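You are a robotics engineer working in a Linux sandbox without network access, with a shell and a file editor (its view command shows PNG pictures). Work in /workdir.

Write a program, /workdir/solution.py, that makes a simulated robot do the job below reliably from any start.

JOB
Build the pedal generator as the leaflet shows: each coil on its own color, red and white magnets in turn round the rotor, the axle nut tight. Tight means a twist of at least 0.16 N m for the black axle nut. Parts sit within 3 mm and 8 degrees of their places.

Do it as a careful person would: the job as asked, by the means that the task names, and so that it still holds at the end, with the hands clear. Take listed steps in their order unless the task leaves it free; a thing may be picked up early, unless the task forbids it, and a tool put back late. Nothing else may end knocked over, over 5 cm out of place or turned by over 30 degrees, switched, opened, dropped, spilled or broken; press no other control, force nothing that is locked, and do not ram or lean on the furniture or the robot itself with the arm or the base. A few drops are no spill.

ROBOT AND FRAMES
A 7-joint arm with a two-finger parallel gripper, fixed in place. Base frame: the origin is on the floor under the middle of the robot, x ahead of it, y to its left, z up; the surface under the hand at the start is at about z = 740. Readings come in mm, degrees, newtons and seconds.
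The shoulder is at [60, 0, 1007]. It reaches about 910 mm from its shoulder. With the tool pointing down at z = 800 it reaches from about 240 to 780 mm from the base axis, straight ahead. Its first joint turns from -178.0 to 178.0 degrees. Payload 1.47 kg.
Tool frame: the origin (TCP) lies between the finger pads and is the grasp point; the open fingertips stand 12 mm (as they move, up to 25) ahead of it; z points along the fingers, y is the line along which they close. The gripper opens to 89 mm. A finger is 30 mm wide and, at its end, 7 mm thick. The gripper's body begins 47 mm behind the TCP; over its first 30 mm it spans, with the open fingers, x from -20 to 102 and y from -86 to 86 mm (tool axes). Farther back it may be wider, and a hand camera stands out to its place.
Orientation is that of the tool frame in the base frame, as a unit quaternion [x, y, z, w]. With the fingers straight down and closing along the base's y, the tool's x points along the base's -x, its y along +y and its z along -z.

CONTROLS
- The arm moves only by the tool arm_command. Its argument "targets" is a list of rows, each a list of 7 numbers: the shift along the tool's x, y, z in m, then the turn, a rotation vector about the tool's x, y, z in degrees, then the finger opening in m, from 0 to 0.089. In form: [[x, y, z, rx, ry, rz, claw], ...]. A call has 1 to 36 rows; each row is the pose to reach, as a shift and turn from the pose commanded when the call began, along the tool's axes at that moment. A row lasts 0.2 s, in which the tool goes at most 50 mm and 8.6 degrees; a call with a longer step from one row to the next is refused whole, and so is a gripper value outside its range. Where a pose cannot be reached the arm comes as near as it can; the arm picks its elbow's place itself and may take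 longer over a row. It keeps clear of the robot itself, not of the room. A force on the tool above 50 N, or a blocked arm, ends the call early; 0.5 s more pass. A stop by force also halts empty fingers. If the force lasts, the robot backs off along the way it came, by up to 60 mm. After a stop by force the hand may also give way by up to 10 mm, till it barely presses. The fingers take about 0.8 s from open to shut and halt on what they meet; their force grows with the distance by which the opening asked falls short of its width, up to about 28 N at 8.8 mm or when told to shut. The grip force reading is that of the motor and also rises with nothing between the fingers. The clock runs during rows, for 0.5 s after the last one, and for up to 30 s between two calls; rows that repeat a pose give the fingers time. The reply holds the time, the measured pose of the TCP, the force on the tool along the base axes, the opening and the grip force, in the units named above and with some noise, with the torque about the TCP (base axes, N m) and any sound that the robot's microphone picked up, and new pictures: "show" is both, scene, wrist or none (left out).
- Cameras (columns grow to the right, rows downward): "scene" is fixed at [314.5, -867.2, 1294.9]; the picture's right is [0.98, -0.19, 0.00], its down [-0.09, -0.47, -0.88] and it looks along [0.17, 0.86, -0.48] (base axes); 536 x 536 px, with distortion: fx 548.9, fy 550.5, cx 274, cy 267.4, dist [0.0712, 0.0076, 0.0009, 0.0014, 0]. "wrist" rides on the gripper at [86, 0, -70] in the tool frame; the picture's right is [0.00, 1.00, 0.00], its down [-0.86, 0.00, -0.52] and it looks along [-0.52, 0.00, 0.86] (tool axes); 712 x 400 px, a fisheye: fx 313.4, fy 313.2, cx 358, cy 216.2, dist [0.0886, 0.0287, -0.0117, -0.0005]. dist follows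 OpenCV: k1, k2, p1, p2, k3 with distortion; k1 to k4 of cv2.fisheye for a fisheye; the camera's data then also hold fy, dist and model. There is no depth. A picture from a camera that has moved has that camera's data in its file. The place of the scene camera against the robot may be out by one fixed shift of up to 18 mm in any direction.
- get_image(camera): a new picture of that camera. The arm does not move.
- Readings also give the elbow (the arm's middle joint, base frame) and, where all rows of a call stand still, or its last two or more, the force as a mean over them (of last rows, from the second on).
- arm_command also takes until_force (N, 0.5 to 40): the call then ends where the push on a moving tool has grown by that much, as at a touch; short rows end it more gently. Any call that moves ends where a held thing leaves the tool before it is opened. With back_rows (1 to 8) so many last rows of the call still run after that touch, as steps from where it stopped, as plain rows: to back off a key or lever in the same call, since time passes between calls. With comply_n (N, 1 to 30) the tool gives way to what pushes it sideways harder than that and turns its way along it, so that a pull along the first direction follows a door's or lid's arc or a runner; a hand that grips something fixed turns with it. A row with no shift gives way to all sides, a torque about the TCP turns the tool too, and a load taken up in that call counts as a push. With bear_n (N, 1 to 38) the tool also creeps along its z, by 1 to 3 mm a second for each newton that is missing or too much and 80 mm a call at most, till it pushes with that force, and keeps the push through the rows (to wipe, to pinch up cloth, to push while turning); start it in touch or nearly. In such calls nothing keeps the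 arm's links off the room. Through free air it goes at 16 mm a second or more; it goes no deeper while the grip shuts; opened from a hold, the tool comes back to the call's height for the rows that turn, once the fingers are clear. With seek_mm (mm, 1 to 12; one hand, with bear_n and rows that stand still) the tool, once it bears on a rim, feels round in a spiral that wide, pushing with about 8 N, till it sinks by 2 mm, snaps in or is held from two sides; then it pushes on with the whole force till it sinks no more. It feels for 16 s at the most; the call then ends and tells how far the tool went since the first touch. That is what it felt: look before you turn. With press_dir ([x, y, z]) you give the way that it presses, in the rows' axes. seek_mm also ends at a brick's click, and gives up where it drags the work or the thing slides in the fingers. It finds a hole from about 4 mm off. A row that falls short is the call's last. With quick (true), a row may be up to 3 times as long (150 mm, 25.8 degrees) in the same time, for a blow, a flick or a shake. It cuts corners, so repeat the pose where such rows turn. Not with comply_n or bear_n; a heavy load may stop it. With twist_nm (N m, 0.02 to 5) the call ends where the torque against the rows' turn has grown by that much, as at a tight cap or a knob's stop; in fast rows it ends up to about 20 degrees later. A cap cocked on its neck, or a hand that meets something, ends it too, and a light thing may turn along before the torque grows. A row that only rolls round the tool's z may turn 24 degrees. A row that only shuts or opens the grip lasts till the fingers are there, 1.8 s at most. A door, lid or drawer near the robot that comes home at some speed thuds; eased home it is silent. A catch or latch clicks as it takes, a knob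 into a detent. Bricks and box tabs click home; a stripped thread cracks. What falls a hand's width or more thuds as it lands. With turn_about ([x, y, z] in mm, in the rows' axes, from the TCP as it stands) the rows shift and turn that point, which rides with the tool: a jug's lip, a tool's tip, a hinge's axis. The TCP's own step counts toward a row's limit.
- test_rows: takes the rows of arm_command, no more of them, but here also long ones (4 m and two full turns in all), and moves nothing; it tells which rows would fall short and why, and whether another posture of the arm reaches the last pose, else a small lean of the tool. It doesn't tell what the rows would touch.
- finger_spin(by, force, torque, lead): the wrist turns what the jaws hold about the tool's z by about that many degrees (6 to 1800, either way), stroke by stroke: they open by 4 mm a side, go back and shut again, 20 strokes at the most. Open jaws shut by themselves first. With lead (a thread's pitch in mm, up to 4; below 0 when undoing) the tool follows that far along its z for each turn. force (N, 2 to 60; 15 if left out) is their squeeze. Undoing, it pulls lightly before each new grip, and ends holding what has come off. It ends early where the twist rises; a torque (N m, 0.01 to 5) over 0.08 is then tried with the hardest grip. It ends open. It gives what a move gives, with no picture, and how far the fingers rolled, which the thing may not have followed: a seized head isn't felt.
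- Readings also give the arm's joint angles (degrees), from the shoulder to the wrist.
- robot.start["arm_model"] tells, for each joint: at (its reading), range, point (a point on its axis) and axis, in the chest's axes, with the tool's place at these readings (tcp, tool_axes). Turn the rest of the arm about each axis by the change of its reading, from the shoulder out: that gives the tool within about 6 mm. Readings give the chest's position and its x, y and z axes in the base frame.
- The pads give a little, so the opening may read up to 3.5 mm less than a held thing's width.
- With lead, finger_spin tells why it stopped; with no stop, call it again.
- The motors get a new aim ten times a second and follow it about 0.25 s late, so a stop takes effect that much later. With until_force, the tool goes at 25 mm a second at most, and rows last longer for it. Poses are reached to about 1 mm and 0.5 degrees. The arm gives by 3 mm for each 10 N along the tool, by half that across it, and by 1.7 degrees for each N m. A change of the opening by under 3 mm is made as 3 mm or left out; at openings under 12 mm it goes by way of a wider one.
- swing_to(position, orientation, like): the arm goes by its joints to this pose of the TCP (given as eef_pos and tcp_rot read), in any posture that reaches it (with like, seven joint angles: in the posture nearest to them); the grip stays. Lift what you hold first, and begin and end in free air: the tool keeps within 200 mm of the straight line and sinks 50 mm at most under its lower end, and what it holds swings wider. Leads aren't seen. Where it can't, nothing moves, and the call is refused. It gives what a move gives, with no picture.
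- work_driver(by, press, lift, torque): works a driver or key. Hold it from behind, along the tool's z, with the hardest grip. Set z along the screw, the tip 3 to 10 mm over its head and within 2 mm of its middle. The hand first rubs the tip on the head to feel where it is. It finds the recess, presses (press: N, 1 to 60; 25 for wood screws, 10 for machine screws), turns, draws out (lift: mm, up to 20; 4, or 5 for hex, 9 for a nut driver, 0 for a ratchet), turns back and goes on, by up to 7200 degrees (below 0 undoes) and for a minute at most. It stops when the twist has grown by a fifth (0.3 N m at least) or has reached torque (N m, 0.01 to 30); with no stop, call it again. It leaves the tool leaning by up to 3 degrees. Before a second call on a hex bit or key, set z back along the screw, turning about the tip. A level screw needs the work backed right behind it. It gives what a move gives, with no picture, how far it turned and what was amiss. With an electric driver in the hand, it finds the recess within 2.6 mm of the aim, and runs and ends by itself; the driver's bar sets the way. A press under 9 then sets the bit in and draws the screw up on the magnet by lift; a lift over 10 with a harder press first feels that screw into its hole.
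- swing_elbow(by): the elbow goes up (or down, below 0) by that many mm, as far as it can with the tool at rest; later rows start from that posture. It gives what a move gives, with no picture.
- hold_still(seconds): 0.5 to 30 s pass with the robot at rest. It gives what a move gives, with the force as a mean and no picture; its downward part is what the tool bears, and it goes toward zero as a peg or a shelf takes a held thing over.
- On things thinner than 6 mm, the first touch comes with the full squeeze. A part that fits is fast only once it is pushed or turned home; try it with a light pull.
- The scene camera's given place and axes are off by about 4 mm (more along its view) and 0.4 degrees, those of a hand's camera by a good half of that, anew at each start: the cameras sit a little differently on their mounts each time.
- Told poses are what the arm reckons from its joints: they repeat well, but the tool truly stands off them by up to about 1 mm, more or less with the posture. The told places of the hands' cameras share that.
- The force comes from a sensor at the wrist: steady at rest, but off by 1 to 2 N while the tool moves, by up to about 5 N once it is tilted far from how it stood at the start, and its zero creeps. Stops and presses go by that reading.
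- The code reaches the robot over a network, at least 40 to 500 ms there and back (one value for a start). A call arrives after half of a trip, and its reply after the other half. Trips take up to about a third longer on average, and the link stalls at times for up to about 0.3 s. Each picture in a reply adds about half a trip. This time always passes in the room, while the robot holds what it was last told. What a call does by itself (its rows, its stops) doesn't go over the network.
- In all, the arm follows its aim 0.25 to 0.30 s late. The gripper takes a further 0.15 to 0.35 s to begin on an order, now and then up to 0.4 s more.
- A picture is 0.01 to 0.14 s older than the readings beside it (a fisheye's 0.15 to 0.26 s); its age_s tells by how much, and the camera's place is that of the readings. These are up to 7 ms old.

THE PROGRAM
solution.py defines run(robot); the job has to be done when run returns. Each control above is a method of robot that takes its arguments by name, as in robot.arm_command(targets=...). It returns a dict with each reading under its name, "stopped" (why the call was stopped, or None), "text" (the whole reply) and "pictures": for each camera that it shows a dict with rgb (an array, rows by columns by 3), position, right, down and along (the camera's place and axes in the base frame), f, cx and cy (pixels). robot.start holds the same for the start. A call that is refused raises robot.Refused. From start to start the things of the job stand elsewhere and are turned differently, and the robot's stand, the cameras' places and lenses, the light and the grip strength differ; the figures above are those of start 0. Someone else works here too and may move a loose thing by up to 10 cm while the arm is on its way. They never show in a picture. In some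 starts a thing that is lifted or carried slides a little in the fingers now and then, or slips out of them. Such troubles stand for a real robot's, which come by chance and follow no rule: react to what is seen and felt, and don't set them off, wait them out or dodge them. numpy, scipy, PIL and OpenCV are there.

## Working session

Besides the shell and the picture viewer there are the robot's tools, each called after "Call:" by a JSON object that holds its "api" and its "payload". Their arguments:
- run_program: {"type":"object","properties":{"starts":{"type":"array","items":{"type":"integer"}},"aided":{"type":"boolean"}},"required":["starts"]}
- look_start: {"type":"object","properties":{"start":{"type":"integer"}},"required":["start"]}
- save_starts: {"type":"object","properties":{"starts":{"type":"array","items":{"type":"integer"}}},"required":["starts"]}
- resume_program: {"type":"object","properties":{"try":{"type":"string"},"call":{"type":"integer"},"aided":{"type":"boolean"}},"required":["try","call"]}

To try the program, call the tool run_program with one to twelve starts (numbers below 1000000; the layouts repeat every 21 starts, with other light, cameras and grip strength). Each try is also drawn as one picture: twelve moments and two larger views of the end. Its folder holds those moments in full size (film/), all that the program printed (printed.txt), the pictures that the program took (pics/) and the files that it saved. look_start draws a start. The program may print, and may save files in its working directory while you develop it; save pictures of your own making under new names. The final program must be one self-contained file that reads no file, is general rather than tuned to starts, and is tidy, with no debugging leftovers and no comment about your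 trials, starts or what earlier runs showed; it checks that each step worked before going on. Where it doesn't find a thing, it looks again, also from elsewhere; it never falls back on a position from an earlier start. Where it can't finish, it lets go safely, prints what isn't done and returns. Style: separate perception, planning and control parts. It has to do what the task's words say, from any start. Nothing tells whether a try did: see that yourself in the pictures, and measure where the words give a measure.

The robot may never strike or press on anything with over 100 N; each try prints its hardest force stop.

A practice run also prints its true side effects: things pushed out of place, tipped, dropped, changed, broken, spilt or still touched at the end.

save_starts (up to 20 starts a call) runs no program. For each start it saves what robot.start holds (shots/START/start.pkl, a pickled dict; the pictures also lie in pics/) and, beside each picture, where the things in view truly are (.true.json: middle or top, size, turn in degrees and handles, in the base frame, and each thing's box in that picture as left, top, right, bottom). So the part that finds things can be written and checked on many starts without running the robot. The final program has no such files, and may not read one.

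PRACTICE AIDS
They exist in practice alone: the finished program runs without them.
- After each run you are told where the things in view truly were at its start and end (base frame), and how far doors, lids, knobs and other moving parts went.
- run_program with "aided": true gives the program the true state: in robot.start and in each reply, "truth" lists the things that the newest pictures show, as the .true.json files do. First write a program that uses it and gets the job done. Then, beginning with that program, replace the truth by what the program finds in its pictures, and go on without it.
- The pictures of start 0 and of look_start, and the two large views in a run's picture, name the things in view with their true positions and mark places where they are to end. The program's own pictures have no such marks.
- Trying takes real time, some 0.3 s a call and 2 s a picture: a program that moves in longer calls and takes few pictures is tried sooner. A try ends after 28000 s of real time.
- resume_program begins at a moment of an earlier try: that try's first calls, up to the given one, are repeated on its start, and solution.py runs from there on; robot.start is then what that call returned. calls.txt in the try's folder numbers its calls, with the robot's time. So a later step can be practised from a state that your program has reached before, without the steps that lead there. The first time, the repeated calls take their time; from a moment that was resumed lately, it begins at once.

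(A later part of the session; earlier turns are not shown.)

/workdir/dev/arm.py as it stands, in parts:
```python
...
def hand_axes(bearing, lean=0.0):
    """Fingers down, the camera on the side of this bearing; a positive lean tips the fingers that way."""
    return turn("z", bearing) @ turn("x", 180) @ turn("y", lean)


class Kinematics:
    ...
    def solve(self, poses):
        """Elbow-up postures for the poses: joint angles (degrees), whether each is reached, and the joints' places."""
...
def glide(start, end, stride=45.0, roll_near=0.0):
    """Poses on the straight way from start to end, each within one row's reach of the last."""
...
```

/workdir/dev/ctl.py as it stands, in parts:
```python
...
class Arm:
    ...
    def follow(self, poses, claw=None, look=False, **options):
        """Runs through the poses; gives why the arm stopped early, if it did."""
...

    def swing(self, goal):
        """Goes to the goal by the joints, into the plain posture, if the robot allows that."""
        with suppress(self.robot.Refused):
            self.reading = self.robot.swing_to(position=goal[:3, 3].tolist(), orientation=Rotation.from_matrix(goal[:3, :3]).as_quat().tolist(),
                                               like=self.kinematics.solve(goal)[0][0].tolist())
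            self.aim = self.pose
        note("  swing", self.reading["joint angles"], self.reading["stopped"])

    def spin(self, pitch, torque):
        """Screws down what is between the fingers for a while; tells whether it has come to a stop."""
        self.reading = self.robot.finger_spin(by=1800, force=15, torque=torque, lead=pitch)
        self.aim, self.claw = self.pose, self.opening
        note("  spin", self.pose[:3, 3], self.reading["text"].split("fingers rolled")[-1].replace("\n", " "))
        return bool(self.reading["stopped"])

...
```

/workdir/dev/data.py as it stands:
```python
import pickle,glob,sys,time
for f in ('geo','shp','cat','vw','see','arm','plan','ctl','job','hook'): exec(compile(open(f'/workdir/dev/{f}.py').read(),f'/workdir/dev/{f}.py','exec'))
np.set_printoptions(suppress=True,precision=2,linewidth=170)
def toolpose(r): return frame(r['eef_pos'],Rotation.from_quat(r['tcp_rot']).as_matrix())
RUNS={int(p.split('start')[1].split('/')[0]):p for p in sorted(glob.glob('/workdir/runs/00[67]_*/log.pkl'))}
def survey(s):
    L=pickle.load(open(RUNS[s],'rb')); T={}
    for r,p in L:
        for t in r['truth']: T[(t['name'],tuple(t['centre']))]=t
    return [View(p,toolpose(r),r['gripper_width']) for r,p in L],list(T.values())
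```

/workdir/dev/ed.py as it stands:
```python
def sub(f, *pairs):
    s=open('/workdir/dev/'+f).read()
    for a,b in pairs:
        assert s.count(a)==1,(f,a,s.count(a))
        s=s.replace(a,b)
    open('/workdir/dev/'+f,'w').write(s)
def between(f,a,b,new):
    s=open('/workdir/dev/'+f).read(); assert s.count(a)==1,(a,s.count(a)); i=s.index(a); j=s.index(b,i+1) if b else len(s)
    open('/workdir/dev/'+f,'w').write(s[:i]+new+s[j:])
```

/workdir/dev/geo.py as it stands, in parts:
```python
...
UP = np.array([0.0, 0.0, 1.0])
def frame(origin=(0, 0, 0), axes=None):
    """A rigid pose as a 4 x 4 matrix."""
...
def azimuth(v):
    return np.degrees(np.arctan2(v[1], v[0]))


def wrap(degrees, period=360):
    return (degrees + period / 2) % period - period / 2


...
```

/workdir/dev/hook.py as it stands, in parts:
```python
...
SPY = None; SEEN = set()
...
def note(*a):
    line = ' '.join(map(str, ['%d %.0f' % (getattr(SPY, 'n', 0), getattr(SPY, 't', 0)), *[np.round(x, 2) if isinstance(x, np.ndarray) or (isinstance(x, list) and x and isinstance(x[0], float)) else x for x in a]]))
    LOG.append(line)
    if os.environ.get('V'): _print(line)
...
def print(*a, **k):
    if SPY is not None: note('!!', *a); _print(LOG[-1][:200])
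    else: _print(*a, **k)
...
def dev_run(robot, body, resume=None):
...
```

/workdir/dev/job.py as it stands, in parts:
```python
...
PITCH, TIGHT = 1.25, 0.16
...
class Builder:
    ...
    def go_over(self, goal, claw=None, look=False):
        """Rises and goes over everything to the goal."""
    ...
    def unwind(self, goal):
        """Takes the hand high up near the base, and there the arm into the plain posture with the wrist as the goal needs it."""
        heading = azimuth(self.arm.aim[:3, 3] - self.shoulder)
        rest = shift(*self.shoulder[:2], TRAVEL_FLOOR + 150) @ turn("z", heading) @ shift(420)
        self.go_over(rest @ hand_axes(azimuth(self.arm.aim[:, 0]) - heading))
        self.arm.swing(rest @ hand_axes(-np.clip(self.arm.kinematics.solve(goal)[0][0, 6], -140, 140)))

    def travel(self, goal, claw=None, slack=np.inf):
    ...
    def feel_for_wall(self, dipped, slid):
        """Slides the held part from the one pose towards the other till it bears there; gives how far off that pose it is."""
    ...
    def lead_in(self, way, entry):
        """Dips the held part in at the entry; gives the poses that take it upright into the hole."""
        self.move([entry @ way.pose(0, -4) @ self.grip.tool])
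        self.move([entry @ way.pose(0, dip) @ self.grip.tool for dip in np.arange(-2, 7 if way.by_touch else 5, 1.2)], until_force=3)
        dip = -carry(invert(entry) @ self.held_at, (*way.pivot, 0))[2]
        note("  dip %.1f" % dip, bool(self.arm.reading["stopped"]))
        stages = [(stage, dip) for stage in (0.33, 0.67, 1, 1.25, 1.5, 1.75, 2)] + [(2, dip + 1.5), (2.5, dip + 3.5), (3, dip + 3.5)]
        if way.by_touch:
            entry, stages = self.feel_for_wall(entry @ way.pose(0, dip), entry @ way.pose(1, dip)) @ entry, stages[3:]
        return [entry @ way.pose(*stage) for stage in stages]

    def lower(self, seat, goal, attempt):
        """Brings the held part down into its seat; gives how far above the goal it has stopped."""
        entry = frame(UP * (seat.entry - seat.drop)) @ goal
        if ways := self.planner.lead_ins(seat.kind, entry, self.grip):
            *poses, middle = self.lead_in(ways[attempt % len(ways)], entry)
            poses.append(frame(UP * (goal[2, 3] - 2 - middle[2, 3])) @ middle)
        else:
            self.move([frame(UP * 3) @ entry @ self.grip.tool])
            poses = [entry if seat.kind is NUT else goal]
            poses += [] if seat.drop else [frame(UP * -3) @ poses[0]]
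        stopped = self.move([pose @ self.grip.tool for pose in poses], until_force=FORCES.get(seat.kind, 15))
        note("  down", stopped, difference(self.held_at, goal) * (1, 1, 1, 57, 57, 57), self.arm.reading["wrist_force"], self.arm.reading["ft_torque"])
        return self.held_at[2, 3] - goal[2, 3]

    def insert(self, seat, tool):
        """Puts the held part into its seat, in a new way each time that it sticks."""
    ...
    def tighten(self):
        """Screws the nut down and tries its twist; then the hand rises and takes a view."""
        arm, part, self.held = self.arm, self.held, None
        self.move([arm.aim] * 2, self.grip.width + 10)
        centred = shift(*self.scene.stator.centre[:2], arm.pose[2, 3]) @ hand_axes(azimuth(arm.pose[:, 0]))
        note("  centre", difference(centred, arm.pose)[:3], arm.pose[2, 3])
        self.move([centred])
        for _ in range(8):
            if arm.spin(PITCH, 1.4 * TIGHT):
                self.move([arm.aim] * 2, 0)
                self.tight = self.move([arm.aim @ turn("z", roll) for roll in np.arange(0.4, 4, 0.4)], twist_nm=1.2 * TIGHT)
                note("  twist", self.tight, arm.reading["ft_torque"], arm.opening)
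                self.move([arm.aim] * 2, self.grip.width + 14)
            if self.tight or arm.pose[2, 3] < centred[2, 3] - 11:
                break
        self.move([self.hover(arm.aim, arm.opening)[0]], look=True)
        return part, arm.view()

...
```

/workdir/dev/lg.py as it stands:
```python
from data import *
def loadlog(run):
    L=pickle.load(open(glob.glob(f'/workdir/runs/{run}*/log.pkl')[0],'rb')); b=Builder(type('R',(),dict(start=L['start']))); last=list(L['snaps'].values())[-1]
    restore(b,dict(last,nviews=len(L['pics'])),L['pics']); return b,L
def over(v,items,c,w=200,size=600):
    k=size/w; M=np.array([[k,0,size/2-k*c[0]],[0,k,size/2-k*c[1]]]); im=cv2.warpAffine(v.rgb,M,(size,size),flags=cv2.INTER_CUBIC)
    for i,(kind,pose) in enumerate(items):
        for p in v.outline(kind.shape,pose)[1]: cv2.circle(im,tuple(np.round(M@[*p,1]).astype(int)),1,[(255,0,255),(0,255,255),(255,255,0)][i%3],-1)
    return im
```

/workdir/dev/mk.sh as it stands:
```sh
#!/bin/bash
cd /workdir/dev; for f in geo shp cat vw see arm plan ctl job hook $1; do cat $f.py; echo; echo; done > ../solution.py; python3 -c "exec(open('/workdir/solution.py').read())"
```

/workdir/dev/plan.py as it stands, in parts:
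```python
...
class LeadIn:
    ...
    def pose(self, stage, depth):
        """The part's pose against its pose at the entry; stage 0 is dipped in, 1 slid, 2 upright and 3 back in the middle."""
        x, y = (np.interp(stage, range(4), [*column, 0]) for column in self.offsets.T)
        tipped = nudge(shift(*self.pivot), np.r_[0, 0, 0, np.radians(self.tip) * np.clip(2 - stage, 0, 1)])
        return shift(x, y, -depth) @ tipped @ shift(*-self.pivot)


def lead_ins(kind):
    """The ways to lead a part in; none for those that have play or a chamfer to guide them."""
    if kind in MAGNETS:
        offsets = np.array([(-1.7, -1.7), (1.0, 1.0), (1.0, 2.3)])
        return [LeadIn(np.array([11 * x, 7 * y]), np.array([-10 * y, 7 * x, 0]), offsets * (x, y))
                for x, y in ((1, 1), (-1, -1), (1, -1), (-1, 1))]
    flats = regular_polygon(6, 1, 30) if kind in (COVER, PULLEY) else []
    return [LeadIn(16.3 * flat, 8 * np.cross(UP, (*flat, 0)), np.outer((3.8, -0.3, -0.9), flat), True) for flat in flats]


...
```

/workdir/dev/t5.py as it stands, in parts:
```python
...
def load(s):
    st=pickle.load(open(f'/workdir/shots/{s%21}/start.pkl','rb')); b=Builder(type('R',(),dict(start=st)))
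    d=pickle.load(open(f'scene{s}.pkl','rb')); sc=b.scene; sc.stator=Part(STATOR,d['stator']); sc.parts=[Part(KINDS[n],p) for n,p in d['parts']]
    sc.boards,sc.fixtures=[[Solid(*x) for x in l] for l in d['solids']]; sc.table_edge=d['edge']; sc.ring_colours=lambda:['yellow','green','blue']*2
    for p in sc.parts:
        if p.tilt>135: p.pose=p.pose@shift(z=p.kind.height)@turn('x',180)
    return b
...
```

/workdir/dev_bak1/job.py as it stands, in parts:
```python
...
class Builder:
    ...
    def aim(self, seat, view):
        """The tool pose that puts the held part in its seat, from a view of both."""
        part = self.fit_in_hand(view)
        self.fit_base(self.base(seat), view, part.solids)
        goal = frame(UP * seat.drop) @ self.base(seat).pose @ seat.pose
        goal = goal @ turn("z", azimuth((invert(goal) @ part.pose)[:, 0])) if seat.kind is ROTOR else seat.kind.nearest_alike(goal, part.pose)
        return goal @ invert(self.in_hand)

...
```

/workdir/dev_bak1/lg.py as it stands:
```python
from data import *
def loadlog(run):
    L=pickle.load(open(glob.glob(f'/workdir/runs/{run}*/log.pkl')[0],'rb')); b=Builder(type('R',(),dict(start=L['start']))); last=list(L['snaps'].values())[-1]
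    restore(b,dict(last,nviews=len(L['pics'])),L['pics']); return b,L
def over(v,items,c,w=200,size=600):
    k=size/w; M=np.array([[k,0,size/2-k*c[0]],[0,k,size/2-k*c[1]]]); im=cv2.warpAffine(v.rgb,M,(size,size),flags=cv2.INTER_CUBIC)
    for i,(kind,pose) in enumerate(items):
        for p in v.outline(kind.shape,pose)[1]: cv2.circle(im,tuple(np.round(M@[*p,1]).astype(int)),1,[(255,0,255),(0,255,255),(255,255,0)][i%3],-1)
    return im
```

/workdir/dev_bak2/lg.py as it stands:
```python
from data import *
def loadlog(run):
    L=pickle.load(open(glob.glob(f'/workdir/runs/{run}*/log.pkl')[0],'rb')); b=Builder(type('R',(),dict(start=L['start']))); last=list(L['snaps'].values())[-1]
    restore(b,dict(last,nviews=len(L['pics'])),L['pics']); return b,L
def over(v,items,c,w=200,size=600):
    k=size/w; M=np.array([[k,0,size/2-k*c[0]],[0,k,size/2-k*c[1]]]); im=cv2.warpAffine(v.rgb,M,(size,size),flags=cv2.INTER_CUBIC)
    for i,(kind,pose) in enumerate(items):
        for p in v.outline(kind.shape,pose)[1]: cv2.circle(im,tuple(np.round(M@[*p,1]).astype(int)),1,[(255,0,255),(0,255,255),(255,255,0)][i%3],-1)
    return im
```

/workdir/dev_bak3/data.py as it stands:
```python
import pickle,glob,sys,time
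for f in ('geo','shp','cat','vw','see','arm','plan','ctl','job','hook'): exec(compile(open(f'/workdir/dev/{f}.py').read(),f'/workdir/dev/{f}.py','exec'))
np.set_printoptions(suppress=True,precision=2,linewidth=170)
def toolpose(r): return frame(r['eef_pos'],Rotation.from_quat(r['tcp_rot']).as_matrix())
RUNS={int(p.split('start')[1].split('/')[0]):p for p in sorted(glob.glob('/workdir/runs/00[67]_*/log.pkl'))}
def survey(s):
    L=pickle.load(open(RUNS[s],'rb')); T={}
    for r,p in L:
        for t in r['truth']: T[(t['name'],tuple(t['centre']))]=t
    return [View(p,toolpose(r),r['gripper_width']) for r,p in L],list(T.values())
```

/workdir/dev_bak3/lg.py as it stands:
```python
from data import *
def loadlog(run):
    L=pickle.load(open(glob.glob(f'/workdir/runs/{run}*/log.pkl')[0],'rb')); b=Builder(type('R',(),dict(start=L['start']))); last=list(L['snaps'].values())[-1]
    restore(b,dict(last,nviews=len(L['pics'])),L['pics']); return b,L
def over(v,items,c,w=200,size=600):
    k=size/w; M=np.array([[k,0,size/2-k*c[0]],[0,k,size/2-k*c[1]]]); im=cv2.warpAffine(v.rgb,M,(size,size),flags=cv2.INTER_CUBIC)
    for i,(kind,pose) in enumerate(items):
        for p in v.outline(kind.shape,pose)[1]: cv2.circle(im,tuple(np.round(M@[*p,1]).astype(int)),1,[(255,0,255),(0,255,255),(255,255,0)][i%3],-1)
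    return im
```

```bash
cd /workdir; cat runs/032*/notes.txt | sed -n '/== 6/,$p' | sed 's/  */ /g' | grep -v -E "truth-before|slide " | cut -c1-230
```

```text
9 24 == 6
10 49 refit sleeve [-0.44 0.09 -0. ] tilt 90>90 score 0.60 1.00
12 54 at pick [-0. 0.78 -0.22 -0.04 0.17 -0.05] [-53.7 57.3 21.4 75.8 -78.3 40.6 96. ]
13 55 grip 21.6 27.8 [ 0.3 -0.2 0.1] [ 0.06 0.04 -0.02] straight False
15 62 swing [-166.7 24.3 120.2 120.6 -21.8 73.4 136.3] None
16 64 in hand [0.07 0.25 0.14 0.02 0.03 0.1 ] 0.23 1.00
18 68 STOP: stopped in row 5: the force on the tool changed by as much as was asked; the commanded pose now lies on the row's line, as far along as the tool got
18 68 set down True [ 0.87 0.32 -0.08]
22 78 swing [-54.3 -10.9 -1.3 121.6 -0.6 69.2 -44.7] None
23 80 refit sleeve [-1.78 -0.25 -2.37] tilt 15>0 score 0.62 1.00
24 83 refit sleeve [-0.46 0.02 0. ] tilt 0>0 score 0.66 1.00
26 86 at pick [ 0.12 0.97 -0.46 0.31 -0.15 0.07] [-50.7 12.2 -3.5 137.4 2. 30.6 -3.6]
27 88 grip 0.0 22.4 [ 0.1 -0.2 0. ] [0.03 0.03 0. ] straight True
28 90 !! Trying again: the fingers have not closed on the sleeve as they should.
32 98 found sleeve [ 327.17 -283.02 750.85] tilt 0 score 0.61
33 102 refit sleeve [ 0.11 -0.87 -0. ] tilt 0>0 score 0.66 1.00
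35 106 at pick [-0.09 0.39 0.14 -0. -0. 0.02] [-38.7 6.4 -7.8 145.7 1.9 28. 7.1]
36 108 grip 22.0 27.8 [0.2 0. 0.2] [0.02 0.02 0. ] straight True
37 111 in hand [-0.38 0.24 -0.05 0.01 -0.07 0.01] 0.40 1.00
37 111 stator [-0.35 -1.22 0.06] 0.76 0.95 1
40 117 down False [ 0.14 -0.19 -0.25 -0.1 -0.27 0. ] [ 0. 0.2 -0.1] [-0.02 0.01 0. ]
42 120 stator [-0.24 0.13 0.03] 0.80 0.95 1
42 120 seated [-0. 0.02 -0.18 -0. -0.05 0.01] 0.52 0.54
42 120 == 7
43 124 refit rotor [ 0.62 0.67 -0. ] tilt 0>0 score 0.65 1.00
45 128 at pick [ 0.02 -0.44 -1.04 0.23 0.03 0.16] [-33.2 55.6 4.1 64.1 -0.7 52.8 -19.2]
46 130 grip 32.0 27.8 [ 0.1 0. -1.7] [0.01 0.03 0. ] straight False
47 133 in hand [ 4.28 0.11 -2.28 0.58 -0.03 -0.73] 0.50 0.82
49 136 STOP: stopped in row 2: the force on the tool changed by as much as was asked; the commanded pose now lies on the row's line, as far along as the tool got
49 136 set down True [-0.58 -0.28 7.55]
52 141 refit rotor [ 0.78 0.87 -1.96] tilt 0>5 score 0.62 1.00
54 145 at pick [-0.01 0.37 0.35 -0.08 0.21 -0.14] [-21.4 8.4 8.7 141.7 -7.6 25.4 7.7]
55 147 grip 32.0 27.8 [-0.9 0.5 1.1] [-0.1 0.02 -0.02] straight True
56 151 in hand [ 0.13 1.11 2.85 -0.03 -0.04 0.22] 0.57 0.84
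56 151 stator [-0.12 0.76 0.04] 0.82 0.31 1
59 157 down False [ 0.1 -0.89 0.32 -0.14 -0.06 -0.1 ] [-0.1 -1.6 2.8] [ 0.02 -0.04 0.01]
61 161 move None [ 0.43 0.45 -3.1 0.01 0.22 0.08] [-48. 40.3 -10.6 74.4 7.1 66.1 0. ]
61 161 stator [ 0.47 -0.57 0.01] 0.80 0.36 1
61 161 seated [-0.14 0.02 -0.31 -0.03 -0.23 0.18] 0.67 0.89
61 161 == 17
63 165 refit pulley [0.9 0.3 0. ] tilt 0>0 score 0.73 1.00
65 168 at pick [ 0.85 0.14 -0.08 -0.14 -0.13 0.17] [-59.8 58.7 -10.2 65.4 13.2 40.7 -7.9]
66 170 grip 53.6 28.3 [0. 0.1 0.2] [ 0.01 -0.01 0.01] straight False
67 174 in hand [ 0.11 -0.32 -0.14 0.06 -0.26 -0.05] 0.58 1.00
69 177 set down True [-0.34 -0.29 0.29]
72 183 refit pulley [ 0.72 -0.14 -0.29] tilt 0>0 score 0.72 1.00
74 186 at pick [ 0.04 0.34 0.16 0.13 -0.22 0.15] [-45.2 15.4 -19.7 137.1 11.3 28.9 -8.6]
75 188 grip 53.6 28.1 [-0.2 0.3 0.3] [-0.06 -0.03 0. ] straight True
75 188 == held
76 191 in hand [-0.37 -0. -0.3 -0.02 -0.13 -0.04] 0.56 1.00
76 191 stator [-0.41 -0.38 -0.12] 0.73 0.91 1
76 191 rotor [-0.33 0.01 0.08] 0.68 0.75 1
79 197 STOP: stopped in row 8: the force on the tool changed by as much as was asked; the commanded pose now lies on the row's line, as far along as the tool got
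79 197 dip 4.2 True
80 199 STOP: stopped in row 10: the force on the tool changed by as much as was asked; the commanded pose now lies on the row's line, as far along as the tool got
80 199 wall True [ 0.64 -0.61 -0.66] [-0.3 1.5 0.3]
81 201 wall False [ 0.69 -0.58 -0.7 ] [-1.7 4.9 0.3]
82 203 down False [ 0.99 -0.65 -1.8 0.03 -0.27 0.58] [-1.5 5. 1.4] [0.1 0.02 0.01]
82 203 RESULT 0 0 0 0 way 0 h -1.8
83 205 play (-1.5, 0) [-0.1 0. 0. ] [0. 4.5 0.2]
84 206 play (1.5, 0) [ 0.1 -0.1 -0.1] [-4.2 7. 1.5]
85 208 play (0, -1.5) [ 0.1 -0.2 -0.2] [-3.3 9. 2. ]
86 209 play (0, 1.5) [ 0. 0. -0.2] [-1.5 3. -0.1]
87 211 play (0, 0) [ 0. 0. -0.2] [-2.1 4.7 0.4]
88 213 in hand [ 0.12 0.01 0.05 -0.06 0.03 0.06] 0.55 1.00
88 213 stator [0.72 0.01 0.11] 0.77 0.91 1
88 213 rotor [ 0.64 -0.54 0.25] 0.67 0.73 1
91 219 dip 4.5 True
92 222 STOP: stopped in row 9: the force on the tool changed by as much as was asked; the commanded pose now lies on the row's line, as far along as the tool got
92 222 wall True [-1.98 0.13 -0.73] [-0.7 0.6 0.3]
93 224 STOP: stopped in row 4: the force on the tool changed by as much as was asked; the commanded pose now lies on the row's line, as far along as the tool got
93 224 wall True [-1.93 0.1 -0.1 ] [-0.5 0.6 0.4]
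94 226 down False [-1.97 -0.25 -1.45 0.02 -0.05 0.01] [-0.2 0.6 0.4] [-0.04 0. 0.01]
94 226 RESULT 1.6 0 0 0 way 1 h -1.4
95 228 in hand [ 0. 0.05 -0.05 0.02 0.01 -0.04] 0.56 1.00
95 228 stator [ 0.15 0.01 -0.01] 0.79 0.90 1
95 228 rotor [ 0.04 -0. 0. ] 0.67 0.73 1
98 233 dip 3.7 True
99 236 wall False [ 1.33 0.42 -0.32] [-1.1 -0.4 0.3]
100 238 wall False [ 1.47 0.58 -0.43] [-2.4 -1.8 0.1]
101 240 down False [ 1.39 0.53 -1.4 0.11 -0.21 -0.22] [-2.6 -1.3 1.2] [-0.1 0.05 0.01]
101 240 RESULT -1.6 0 0 3 way 2 h -1.4
102 242 in hand [-0.12 -0. 0.06 0.01 0.01 -0.01] 0.54 1.00
102 242 stator [-0.46 -0.03 -0.03] 0.79 0.90 1
102 242 rotor [-0.14 0.54 2.71] 0.69 0.72 1
105 247 dip 6.1 True
106 249 wall True [-0.74 -1.1 0.85] [ 0.1 -0.6 0. ]
107 251 wall True [-0.91 -1.11 -0.36] [ 0.2 -0.2 0.3]
108 253 down False [-1.15 -1.46 -1.86 0.25 -0.14 -0. ] [ 2.4 -1.1 0.2] [-0.03 -0.05 0.01]
108 253 RESULT 0 1.6 1.5 0 way 3 h -1.9
109 255 in hand [ 0.04 -0.16 -0.03 0.03 -0.04 -0.01] 0.55 1.00
109 255 stator [0.43 0.44 0.03] 0.79 0.91 1
109 255 rotor [-0.23 0.02 -0.17] 0.67 0.74 1
112 260 dip 2.4 True
113 263 wall False [-1.21 1.13 -0.11] [ 3.1 -1.5 -0.5]
114 265 wall True [-1.31 1.03 -0.21] [1. 0.1 0.1]
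115 267 down False [-1.3 1.65 -2.23 -0.04 0.43 0.09] [0.1 0. 0.1] [-0.02 -0.02 0.01]
115 267 RESULT 0 -1.6 -1.5 -3 way 4 h -2.2
116 269 in hand [-0.13 -0.09 -0.06 0.02 0.01 0.03] 0.55 1.00
116 269 stator [-0.08 0.07 -0.05] 0.78 0.92 1
116 269 rotor [-0.1 -0.13 -3.03] 0.67 0.76 1
119 275 dip 3.8 True
120 278 wall False [-1.39 -0.76 0.9 ] [ 1.4 -0.3 0.1]
121 279 wall False [-2.27 -1.46 0.38] [1.8 2. 0. ]
122 281 wall False [-2.27 -1.46 0.28] [2.5 2.6 0.1]
123 283 down False [-2.18 -1.71 -0.77 -0.15 -0.04 -0.04] [3. 1.3 1. ] [ 0.03 -0.11 0.01]
123 283 RESULT 1.2 1.2 0 5 way 5 h -0.8
124 286 in hand [ 0.18 0.31 0.09 -0.02 0.07 -0.07] 0.56 1.00
124 286 stator [-0.12 -0.39 0.05] 0.78 0.92 1
124 286 rotor [ 0.21 -0.24 4.75] 0.63 0.73 1
127 291 dip 4.4 True
128 294 wall True [ 0.29 0.79 -0.23] [ 0.8 1.4 -0.6]
129 296 wall False [ 0.38 0.75 -0.45] [0. 4.9 0.7]
130 298 down False [ 0.42 0.59 -1.96 -0.13 0.14 -0.11] [0. 5. 0.6] [ 0.09 -0.04 0.01]
130 298 RESULT -1.2 -1.2 0 -5 way 0 h -2.0
131 300 in hand [-0.11 -0.12 -0.12 0.01 -0.13 0.01] 0.56 1.00
131 300 stator [ 0.12 0.25 -0.01] 0.79 0.90 1
131 300 rotor [-0.09 -0.18 -5.23] 0.68 0.75 1
134 306 dip 4.8 False
135 308 STOP: stopped in row 7: the force on the tool changed by as much as was asked; the commanded pose now lies on the row's line, as far along as the tool got
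135 308 wall True [-1.55 0.64 0.05] [-0.1 0.5 -0.3]
136 310 wall True [-1.64 0.72 0.93] [-0.5 0.4 -0.2]
137 312 down True [-1.33 0.56 14.16 -0.12 0.03 0.06] [-0.1 0.5 0. ] [0. 0.01 0.01]
137 312 RESULT 1.2 -1.2 0 2 way 1 h 14.2
138 314 in hand [-0.25 -0.2 -0.11 0.12 -1.7 0.08] 0.53 1.00
138 314 stator [-0.2 -0.2 -0.06] 0.77 0.91 1
138 314 rotor [0.15 0.03 1.92] 0.69 0.73 1
141 321 dip 3.7 True
142 324 wall False [ 1.05 -0.04 -0.81] [-2.3 -1.7 -0.2]
143 325 wall False [ 0.9 0.08 -0.51] [-4.1 -2.6 -1.4]
144 328 down False [ 1.29 -0.19 0.48 -0.1 0.17 -0.03] [-4.1 -2.8 1.1] [-0.08 0.04 0.01]
144 328 RESULT -1.2 1.2 0 -2 way 2 h 0.5
145 330 move None [ 3.28 2.37 -1.02 0.11 -0.23 -0.02] [-46.9 38.6 -12.1 77.2 9.8 63.5 -33.1]
145 330 in hand [ 0.01 0.21 -0.01 0.01 0.12 -0.15] 0.53 1.00
145 330 stator [-0.02 0.25 0.02] 0.81 0.88 1
145 330 rotor [ 0.06 0.56 -2.02] 0.70 0.69 1
148 335 dip 3.7 True
149 338 wall True [-0.27 -0.07 0.04] [-0.1 -0.6 -0.2]
150 339 wall False [-0.4 -0.01 0.45] [ 0.1 -4.4 -0.6]
151 342 down False [-0.34 0.26 -1.51 -0.05 0.03 -0.22] [ 0.1 -3.7 0.5] [-0.15 0. 0. ]
151 342 RESULT 0 0 0 0 way 3 h -1.5
152 344 move None [ 0.68 2.76 -0.11 0.26 0.08 0.03] [-41. -2.6 -15.6 134.5 0.5 46.8 -30.5]
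152 344 in hand [ 0.08 -0.1 0.12 0.01 -0.27 0.21] 0.57 1.00
154 348 set down True [-0.89 -0.95 0.07]
156 351 == 18
157 354 refit bearing [ 3.25 6.11 -0. ] tilt 0>0 score 0.09 1.00
157 354 !! Trying again: the bearing isn't where it was.
160 362 found bearing [ 566.68 -427.05 752.5 ] tilt 0 score 0.68
161 365 refit bearing [-0. -0.93 0. ] tilt 0>0 score 0.68 1.00
163 369 at pick [ 0.22 0.28 -0.08 -0.04 -0.11 0.12] [-33.6 51.4 -9.8 73.4 9.3 55.9 -2.8]
164 371 grip 25.6 28.2 [0. 0.3 0.2] [-0.04 -0.02 0. ] straight True
165 373 in hand [-0.45 0.08 -0.32 -0.01 0.02 -0. ] 0.29 1.00
165 373 stator [ 0.37 -0.13 0.09] 0.79 0.96 1
168 378 down False [-0.54 -0.28 -0.98 -0.01 -0.01 0. ] [-2.5 2.1 3.6] [-0.02 0.01 0.01]
170 381 stator [-0.74 -0.08 -0.05] 0.80 0.94 1
170 381 seated [ 0.12 0.04 -0.56 -0.04 0.05 0.02] 0.48 0.48
170 381 == 19
171 385 refit nut [0.39 0.18 0.03] tilt 34>34 score 0.50 1.00
173 388 at pick [-0.11 0.26 -1.19 -0.08 -0.01 0.15] [-41.5 31.5 -18.6 116.1 -44.5 36.1 -62.4]
174 390 grip 30.0 27.8 [0. 0.2 0.2] [-0.01 -0.01 0.02] straight True
175 393 in hand [-0.53 -0.27 -0.37 -0.01 0.32 -0. ] 0.29 1.00
175 393 stator [ 0.59 -0.06 -0.1 ] 0.79 0.92 1
178 397 down False [-0.29 -0.13 8.33 0.03 0.09 -0.11] [-1.1 1. 0. ] [-0.03 -0.01 0.01]
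180 404 centre [-0.9 0.07 0. ] 870.6
182 467 spin [ 427.7 -533.3 865.3] : 940.0 strokes: 6
183 529 spin [ 427.6 -533. 861.2] : 900.0 strokes: 6
184 554 STOP: the twist at the wrist rose to the torque asked for
184 554 spin [ 428. -532.7 860.3] : 108.0 strokes: 3 stopped: the twist at the wrist rose to the torque asked for
186 557 STOP: stopped in row 4: the torque grew by the amount asked; the commanded pose is now the measured one
186 557 twist True [-0.05 -0.06 -0.16] 29.6
188 560 stator [-0.82 0.09 0.06] 0.81 0.93 1
188 560 seated [-0.08 0.05 0.06 -0.07 -0.04 0.02] 0.49 1.00
188 560 == 20
189 561 truth [] [([427.0, -533.0, 794.0], -134.0, 0)] [([427.0, -533.0, 800.0], 0.0, 0)]
192 567 probe 0.00 yaw 0.00 [-0.08 -0.06 -0.01] [ 1.9 -1.1 1.1] 29.6 None [] [([427.0, -533.0, 794.0], -134.0, 0)] [([427.0, -533.0, 800.0], 0.0, 0)]
193 569 probe 0.50 yaw 0.00 [-0.11 -0.06 -0.01] [ 1.9 -0.9 1.1] 29.6 None [] [([427.0, -533.0, 794.0], -134.0, 0)] [([427.0, -533.0, 800.0], 0.0, 0)]
194 571 probe 1.50 yaw -1.30 [-0.05 -0.06 0.12] [-0.1 0.4 1. ] 29.2 None [] [([427.0, -533.0, 794.0], -134.0, 0)] [([427.0, -533.0, 800.0], 0.0, 0)]
195 574 probe 3.50 yaw -3.15 [-0.11 -0.11 0.16] [-0.3 0.1 1.1] 29.2 None [] [([427.0, -533.0, 794.0], -134.0, 0)] [([427.0, -533.0, 800.0], 0.0, 0)]
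196 576 probe 7.50 yaw -6.84 [-0.12 -0.06 0.2 ] [-0.1 0.4 1. ] 29.2 None [] [([427.0, -533.0, 794.0], -134.0, 0)] [([427.0, -533.0, 800.0], 0.0, 0)]
197 578 probe 15.50 yaw -14.74 [-0.08 -0.06 0.25] [-0.5 0.4 0.9] 28.9 None [] [([427.0, -533.0, 794.0], -134.0, 0)] [([427.0, -533.0, 800.0], 0.0, 0)]
198 581 probe 23.50 yaw -22.34 [-0.01 -0.07 0.43] [ 2.1 -0.2 0.8] 29.6 None [] [([427.0, -533.0, 794.0], -134.0, 0)] [([427.0, -533.0, 800.0], 0.0, 0)]
199 583 probe 31.50 yaw -30.60 [-0.18 -0.09 0.34] [-0.3 0.8 1.1] 30.0 None [] [([427.0, -533.0, 794.0], -134.0, 0)] [([427.0, -533.0, 800.0], 0.0, 0)]
200 585 == 21
```

View /workdir/runs/032_start54/film.png

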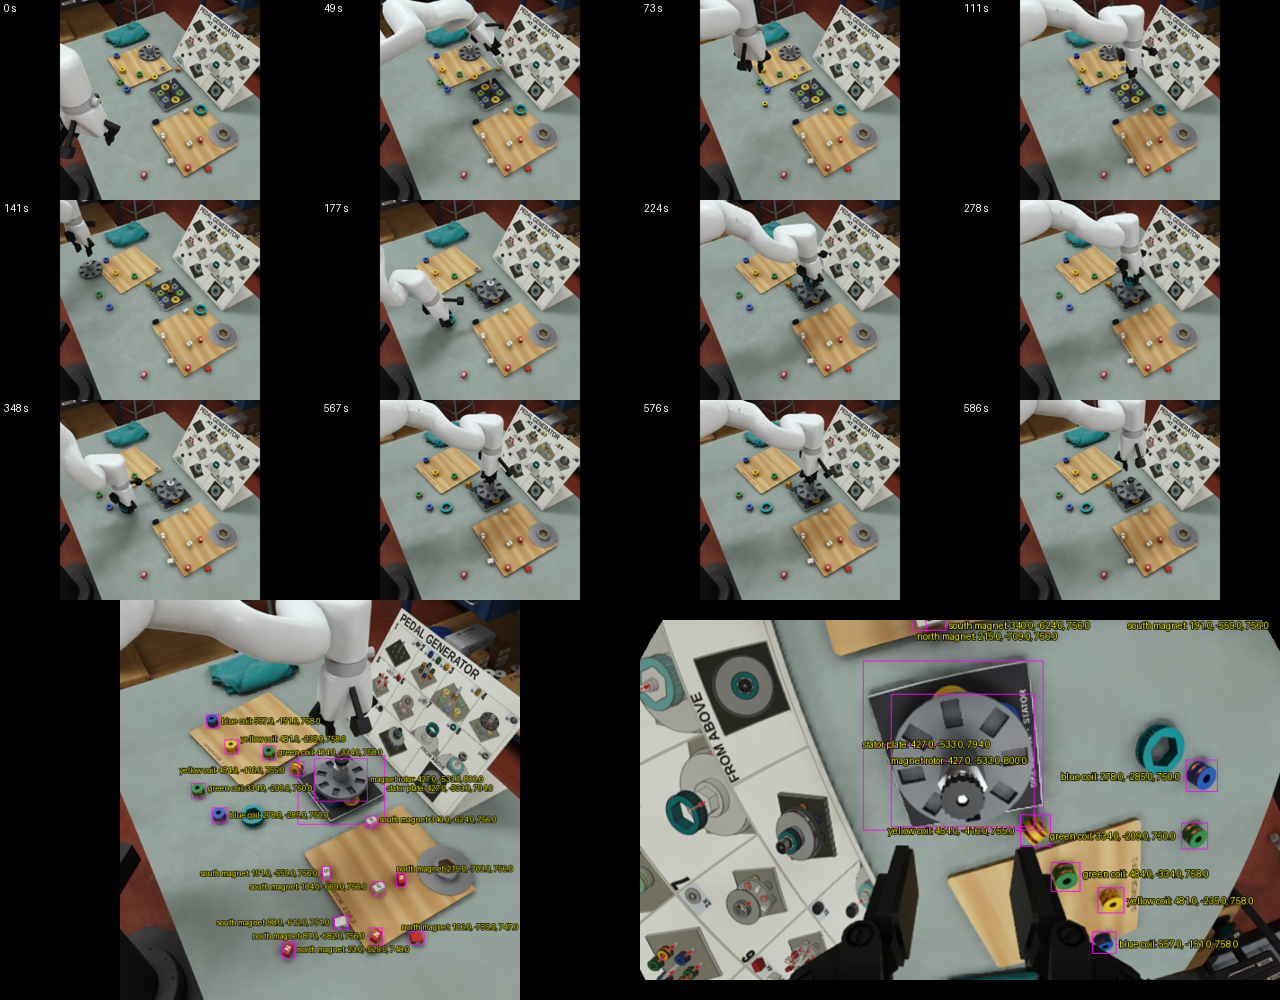

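```bash
cd /workdir/dev; cat > t12.py <<'E'
from lg import *
L=pickle.load(open(glob.glob('/workdir/runs/032*/log.pkl')[0],'rb'))
for n,T in L['truths'].items():
    if 9<n<60: print(n,[(t['name'][:6],t['centre'],t['yaw']) for t in T if 'coil' in t['name'] or 'rotor' in t['name']])
b,L=loadlog('032'); n=L['snaps']['7']['nviews']
ims=[b.scene.views[k].rgb for k in range(n,n+4)]
for k in range(n,n+4): print(b.scene.views[k].told_tool[:3,3],b.scene.views[k].told_tool[:3,2])
cv2.imwrite('/tmp/a.png',np.vstack([np.hstack(ims[:2]),np.hstack(ims[2:])])[...,::-1])
E
python3 t12.py; sed -n 40,52p ../runs/032*/calls.txt; ls ../runs/032*/film
```

```text
10 [('yellow', [507.0, -432.0, 755.0], 84.0), ('green ', [504.0, -356.0, 758.0], 69.0), ('blue c', [398.0, -325.0, 755.0], -28.0), ('yellow', [511.0, -261.0, 758.0], 9.0), ('green ', [437.0, -273.0, 750.0], -24.0), ('blue c', [605.0, -192.0, 758.0], -134.0), ('magnet', [680.0, -357.0, 774.0], 48.0)]
14 [('yellow', [507.0, -432.0, 755.0], 84.0), ('green ', [504.0, -356.0, 758.0], 69.0), ('blue c', [398.0, -325.0, 755.0], -28.0), ('yellow', [511.0, -261.0, 758.0], 9.0), ('green ', [437.0, -273.0, 750.0], -24.0), ('blue c', [605.0, -192.0, 758.0], -134.0), ('magnet', [680.0, -357.0, 774.0], 48.0)]
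16 [('yellow', [507.0, -432.0, 755.0], 84.0), ('green ', [504.0, -356.0, 758.0], 69.0), ('blue c', [398.0, -325.0, 755.0], -28.0), ('yellow', [511.0, -261.0, 758.0], 9.0), ('green ', [437.0, -273.0, 750.0], -24.0), ('blue c', [605.0, -192.0, 758.0], -134.0), ('magnet', [680.0, -357.0, 774.0], 48.0)]
20 [('yellow', [507.0, -432.0, 755.0], 84.0), ('green ', [504.0, -356.0, 758.0], 69.0), ('blue c', [398.0, -325.0, 755.0], -28.0), ('yellow', [511.0, -261.0, 758.0], 9.0), ('green ', [437.0, -273.0, 750.0], -24.0), ('blue c', [605.0, -192.0, 758.0], -134.0), ('magnet', [680.0, -357.0, 774.0], 48.0)]
23 [('yellow', [507.0, -432.0, 755.0], 84.0), ('green ', [504.0, -356.0, 758.0], 69.0), ('blue c', [398.0, -325.0, 755.0], -28.0), ('yellow', [511.0, -261.0, 758.0], 9.0), ('green ', [437.0, -273.0, 750.0], -24.0), ('blue c', [605.0, -192.0, 758.0], -134.0), ('magnet', [680.0, -357.0, 774.0], 48.0)]
24 [('yellow', [507.0, -432.0, 755.0], 84.0), ('green ', [504.0, -356.0, 758.0], 69.0), ('blue c', [398.0, -325.0, 755.0], -28.0), ('yellow', [511.0, -261.0, 758.0], 9.0), ('green ', [437.0, -273.0, 750.0], -24.0), ('blue c', [605.0, -192.0, 758.0], -134.0), ('magnet', [680.0, -357.0, 774.0], 48.0)]
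30 [('yellow', [507.0, -432.0, 755.0], 84.0), ('green ', [504.0, -356.0, 758.0], 69.0), ('blue c', [398.0, -325.0, 755.0], -28.0), ('yellow', [511.0, -261.0, 758.0], 9.0), ('green ', [437.0, -273.0, 750.0], -24.0), ('blue c', [605.0, -192.0, 758.0], -134.0), ('magnet', [680.0, -357.0, 774.0], 48.0)]
31 [('yellow', [507.0, -432.0, 755.0], 84.0), ('green ', [504.0, -356.0, 758.0], 69.0), ('blue c', [398.0, -325.0, 755.0], -28.0), ('yellow', [511.0, -261.0, 758.0], 9.0), ('green ', [437.0, -273.0, 750.0], -24.0), ('blue c', [605.0, -192.0, 758.0], -134.0), ('magnet', [680.0, -357.0, 774.0], 48.0)]
32 [('yellow', [507.0, -432.0, 755.0], 84.0), ('green ', [504.0, -356.0, 758.0], 69.0), ('blue c', [398.0, -325.0, 755.0], -28.0), ('yellow', [511.0, -261.0, 758.0], 9.0), ('green ', [437.0, -273.0, 750.0], -24.0), ('blue c', [605.0, -192.0, 758.0], -134.0), ('magnet', [680.0, -357.0, 774.0], 48.0)]
33 [('yellow', [507.0, -432.0, 755.0], 84.0), ('green ', [504.0, -356.0, 758.0], 69.0), ('blue c', [398.0, -325.0, 755.0], -28.0), ('yellow', [511.0, -261.0, 758.0], 9.0), ('green ', [437.0, -273.0, 750.0], -24.0), ('blue c', [605.0, -192.0, 758.0], -134.0), ('magnet', [680.0, -357.0, 774.0], 48.0)]
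37 [('yellow', [507.0, -432.0, 755.0], 84.0), ('green ', [504.0, -356.0, 758.0], 69.0), ('blue c', [398.0, -325.0, 755.0], -28.0), ('yellow', [511.0, -261.0, 758.0], 9.0), ('green ', [437.0, -273.0, 750.0], -24.0), ('blue c', [605.0, -192.0, 758.0], -134.0), ('magnet', [680.0, -357.0, 774.0], 48.0)]
47 [('yellow', [454.0, -416.0, 755.0], -99.0), ('green ', [484.0, -334.0, 758.0], 73.0), ('blue c', [278.0, -285.0, 750.0], 135.0), ('yellow', [481.0, -235.0, 758.0], 16.0), ('green ', [334.0, -209.0, 750.0], -78.0), ('blue c', [557.0, -151.0, 758.0], -118.0), ('magnet', [483.0, -98.0, 888.0], 47.0)]
51 [('yellow', [454.0, -416.0, 755.0], -99.0), ('green ', [484.0, -334.0, 758.0], 73.0), ('blue c', [278.0, -285.0, 750.0], 135.0), ('yellow', [481.0, -235.0, 758.0], 16.0), ('green ', [334.0, -209.0, 750.0], -78.0), ('blue c', [557.0, -151.0, 758.0], -118.0), ('magnet', [479.0, -96.0, 771.0], 46.0)]
52 [('yellow', [454.0, -416.0, 755.0], -99.0), ('green ', [484.0, -334.0, 758.0], 73.0), ('blue c', [278.0, -285.0, 750.0], 135.0), ('yellow', [481.0, -235.0, 758.0], 16.0), ('green ', [334.0, -209.0, 750.0], -78.0), ('blue c', [557.0, -151.0, 758.0], -118.0), ('magnet', [479.0, -96.0, 771.0], 46.0)]
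56 [('yellow', [454.0, -416.0, 755.0], -99.0), ('green ', [484.0, -334.0, 758.0], 73.0), ('blue c', [278.0, -285.0, 750.0], 135.0), ('yellow', [481.0, -235.0, 758.0], 16.0), ('green ', [334.0, -209.0, 750.0], -78.0), ('blue c', [557.0, -151.0, 758.0], -118.0), ('magnet', [426.0, -533.0, 882.0], 1.0)]
[ 678.7 -357.6  884.7] [ 0.14 -0.03 -0.99]
[477.9 -96.1 904.3] [ 0.14 -0.03 -0.99]
[473.9 -94.9 885.2] [ 0.14 -0.04 -0.99]
[478.9 -97.4 882.9] [ 0. -0. -1.]
40 117.3 s arm_command
41 118.8 s arm_command
42 120.4 s arm_command
43 123.5 s arm_command
44 126.1 s arm_command
45 127.5 s arm_command
46 129.7 s arm_command
47 133.0 s arm_command
48 135.0 s arm_command
49 136.2 s arm_command
50 137.8 s arm_command
51 139.5 s arm_command
52 141.2 s arm_command
00_0s.png
01_49s.png
02_73s.png
03_111s.png
04_141s.png
05_177s.png
06_224s.png
07_278s.png
08_348s.png
09_567s.png
10_576s.png
11_586s.png
```

View /tmp/a.png

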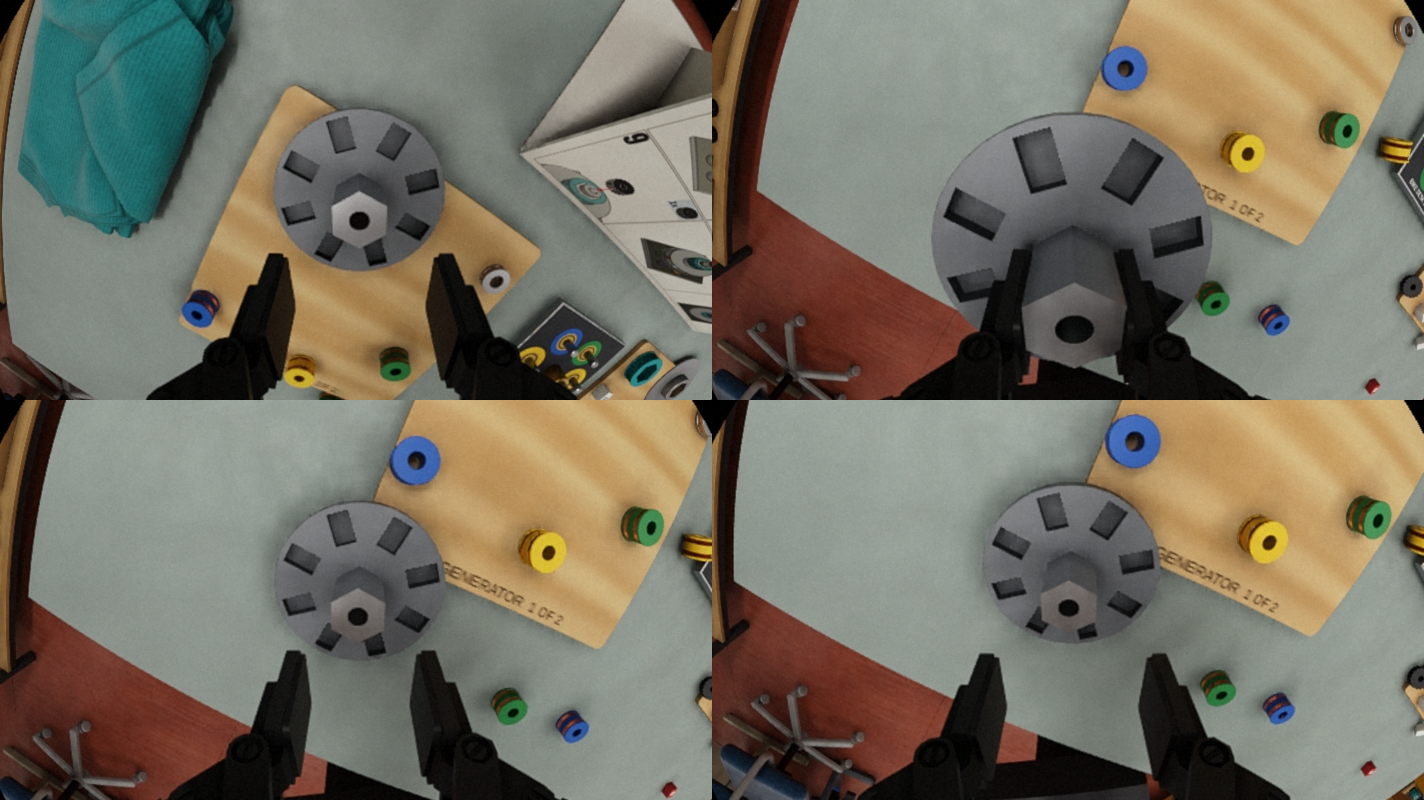

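```bash
cd /workdir/dev; grep -E "^4[3-9] " ../runs/032*/notes.txt | cut -c1-200; cat > /tmp/e.py <<'E'
import sys; sys.path.insert(0,'/workdir/dev')
from ed import *
sub('plan.py',("np.outer((3.8, -0.3, -0.9), flat)","np.outer((3.8, -0.3, -1.8), flat)"))
between('job.py',"        stages = [(stage, dip) for stage in (0.33","    def lower(",'''        stages = [(stage, dip) for stage in (0.33, 0.67, 1, 1.25, 1.5, 1.75, 2)]
        if way.by_touch:
            entry = self.feel_for_wall(entry @ way.pose(0, dip), entry @ way.pose(1, dip)) @ entry
            stages = [(stage, dip - 0.8) for stage in (1.2, 1.4, 1.6, 1.8, 2)]
        return [entry @ way.pose(*stage) for stage in (*stages, (2, dip + 1.5), (2.5, dip + 3.5), (3, dip + 3.5))]

''')
sub('job.py',("arm.spin(PITCH, 1.4 * TIGHT)","arm.spin(PITCH, 1.6 * TIGHT)"),("np.arange(0.4, 4, 0.4)], twist_nm=1.2 * TIGHT","np.arange(0.7, 20, 0.7)], twist_nm=1.25 * TIGHT"),
("""        self.go_over(rest @ hand_axes(azimuth(self.arm.aim[:, 0]) - heading))
        self.arm.swing(rest @ hand_axes(-np.clip(self.arm.kinematics.solve(goal)[0][0, 6], -140, 140)))
""","""        bearing = wrap(azimuth(self.arm.aim[:, 0]) - heading)
        self.go_over(rest @ hand_axes(bearing))
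        for one in (-self.arm.kinematics.solve(goal)[0][0, 6], bearing, 0):
            if self.arm.swing(rest @ hand_axes(np.clip(one, -140, 140))):
                break
"""))
between('ctl.py',"    def swing(","    def spin(",'''    def swing(self, goal):
        """Goes to the goal by the joints, into the plain posture; tells whether the robot has allowed that."""
        try:
            self.reading = self.robot.swing_to(position=goal[:3, 3].tolist(), orientation=Rotation.from_matrix(goal[:3, :3]).as_quat().tolist(),
                                               like=self.kinematics.solve(goal)[0][0].tolist())
        except self.robot.Refused as why:
            note("  swing refused", why)
            return False
        self.aim = self.pose
        note("  swing", self.reading["joint angles"], self.reading["stopped"])
        return True

''')
E
python3 /tmp/e.py
cat > r15.py <<'E'
def run(robot):
    L = pickle.load(open('/workdir/runs/032_start54/log.pkl', 'rb'))
    def body(b, mark):
        arm = b.arm; arm.claw = 0
        T = lambda r: [(t['name'][:6], t['centre']) for t in r['truth'] if 'coil' in t['name'] or 'rotor' in t['name']]
        note(arm.pose[:3, 3], arm.reading['joint angles'], arm.reading['wrist_force'])
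        note('before', T(SPY.get_image(camera='scene')))
        goal = L['pics'][L['snaps']['7']['nviews'] + 1][1]
        top = frame(UP * (goal[2, 3] - arm.aim[2, 3])) @ arm.aim
        poses = glide(arm.aim, top) + glide(top, goal)
        note([p[:3, 3].round() for p in poses])
        arm.follow(poses, look=True); note(arm.pose[:3, 3], arm.reading['joint angles'], arm.reading['text'][-300:])
        note('after', T(SPY.get_image(camera='scene')))
    dev_run(robot, body, ('/workdir/runs/032_start54/log.pkl', '7'))
E
./mk.sh r15
```

```text
43 124 refit rotor [ 0.62  0.67 -0.  ] tilt 0>0 score 0.65 1.00
45 128   at pick [ 0.02 -0.44 -1.04  0.23  0.03  0.16] [-33.2  55.6   4.1  64.1  -0.7  52.8 -19.2]
46 130   grip 32.0 27.8 [ 0.1  0.  -1.7] [0.01 0.03 0.  ] straight False
47 133     slide -3.6 tilt -0.1 gain 0.12
47 133   in hand [ 4.28  0.11 -2.28  0.58 -0.03 -0.73] 0.50 0.82
47 133     truth-before [ 4.28  0.75 -2.23] truth-fit [-0.01  0.43  0.05] magnet rotor 1 0
49 136 STOP: stopped in row 2: the force on the tool changed by as much as was asked; the commanded pose now lies on the row's line, as far along as the tool got
49 136   set down True [-0.58 -0.28  7.55]
```

Call:
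{"api": "resume_program", "payload": {"try": "032_start54", "call": 46, "aided": true}}

```text
start 54: the program ran to its end; ended at 134 s after 3 calls; force stops 0; side effects: gen rotor is still touched; picture: runs/033_start54/film.png
truly, at the start (base frame, mm): stator plate middle [427.0, -533.0, 794.0], turned -134.0 degrees; yellow coil middle [507.0, -432.0, 755.0], turned 84.0 degrees; green coil middle [504.0, -356.0, 758.0], turned 69.0 degrees; blue coil middle [398.0, -325.0, 755.0], turned -28.0 degrees; yellow coil middle [511.0, -261.0, 758.0], turned 9.0 degrees; green coil middle [437.0, -273.0, 750.0], turned -24.0 degrees; blue coil middle [605.0, -192.0, 758.0], turned -134.0 degrees; brass axle sleeve middle [598.0, -534.0, 751.0], turned 7.0 degrees; magnet rotor middle [680.0, -357.0, 774.0], turned 48.0 degrees; north magnet middle [106.0, -755.0, 747.0], turned 114.0 degrees; south magnet middle [340.0, -624.0, 756.0], turned -43.0 degrees; north magnet middle [215.0, -709.0, 756.0], turned -162.0 degrees; south magnet middle [184.0, -669.0, 756.0], turned -45.0 degrees; north magnet middle [87.0, -682.0, 756.0], turned -20.0 degrees; south magnet middle [191.0, -559.0, 756.0], turned -158.0 degrees; north magnet middle [23.0, -529.0, 748.0], turned -11.0 degrees
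truly, at the end (base frame, mm):
```

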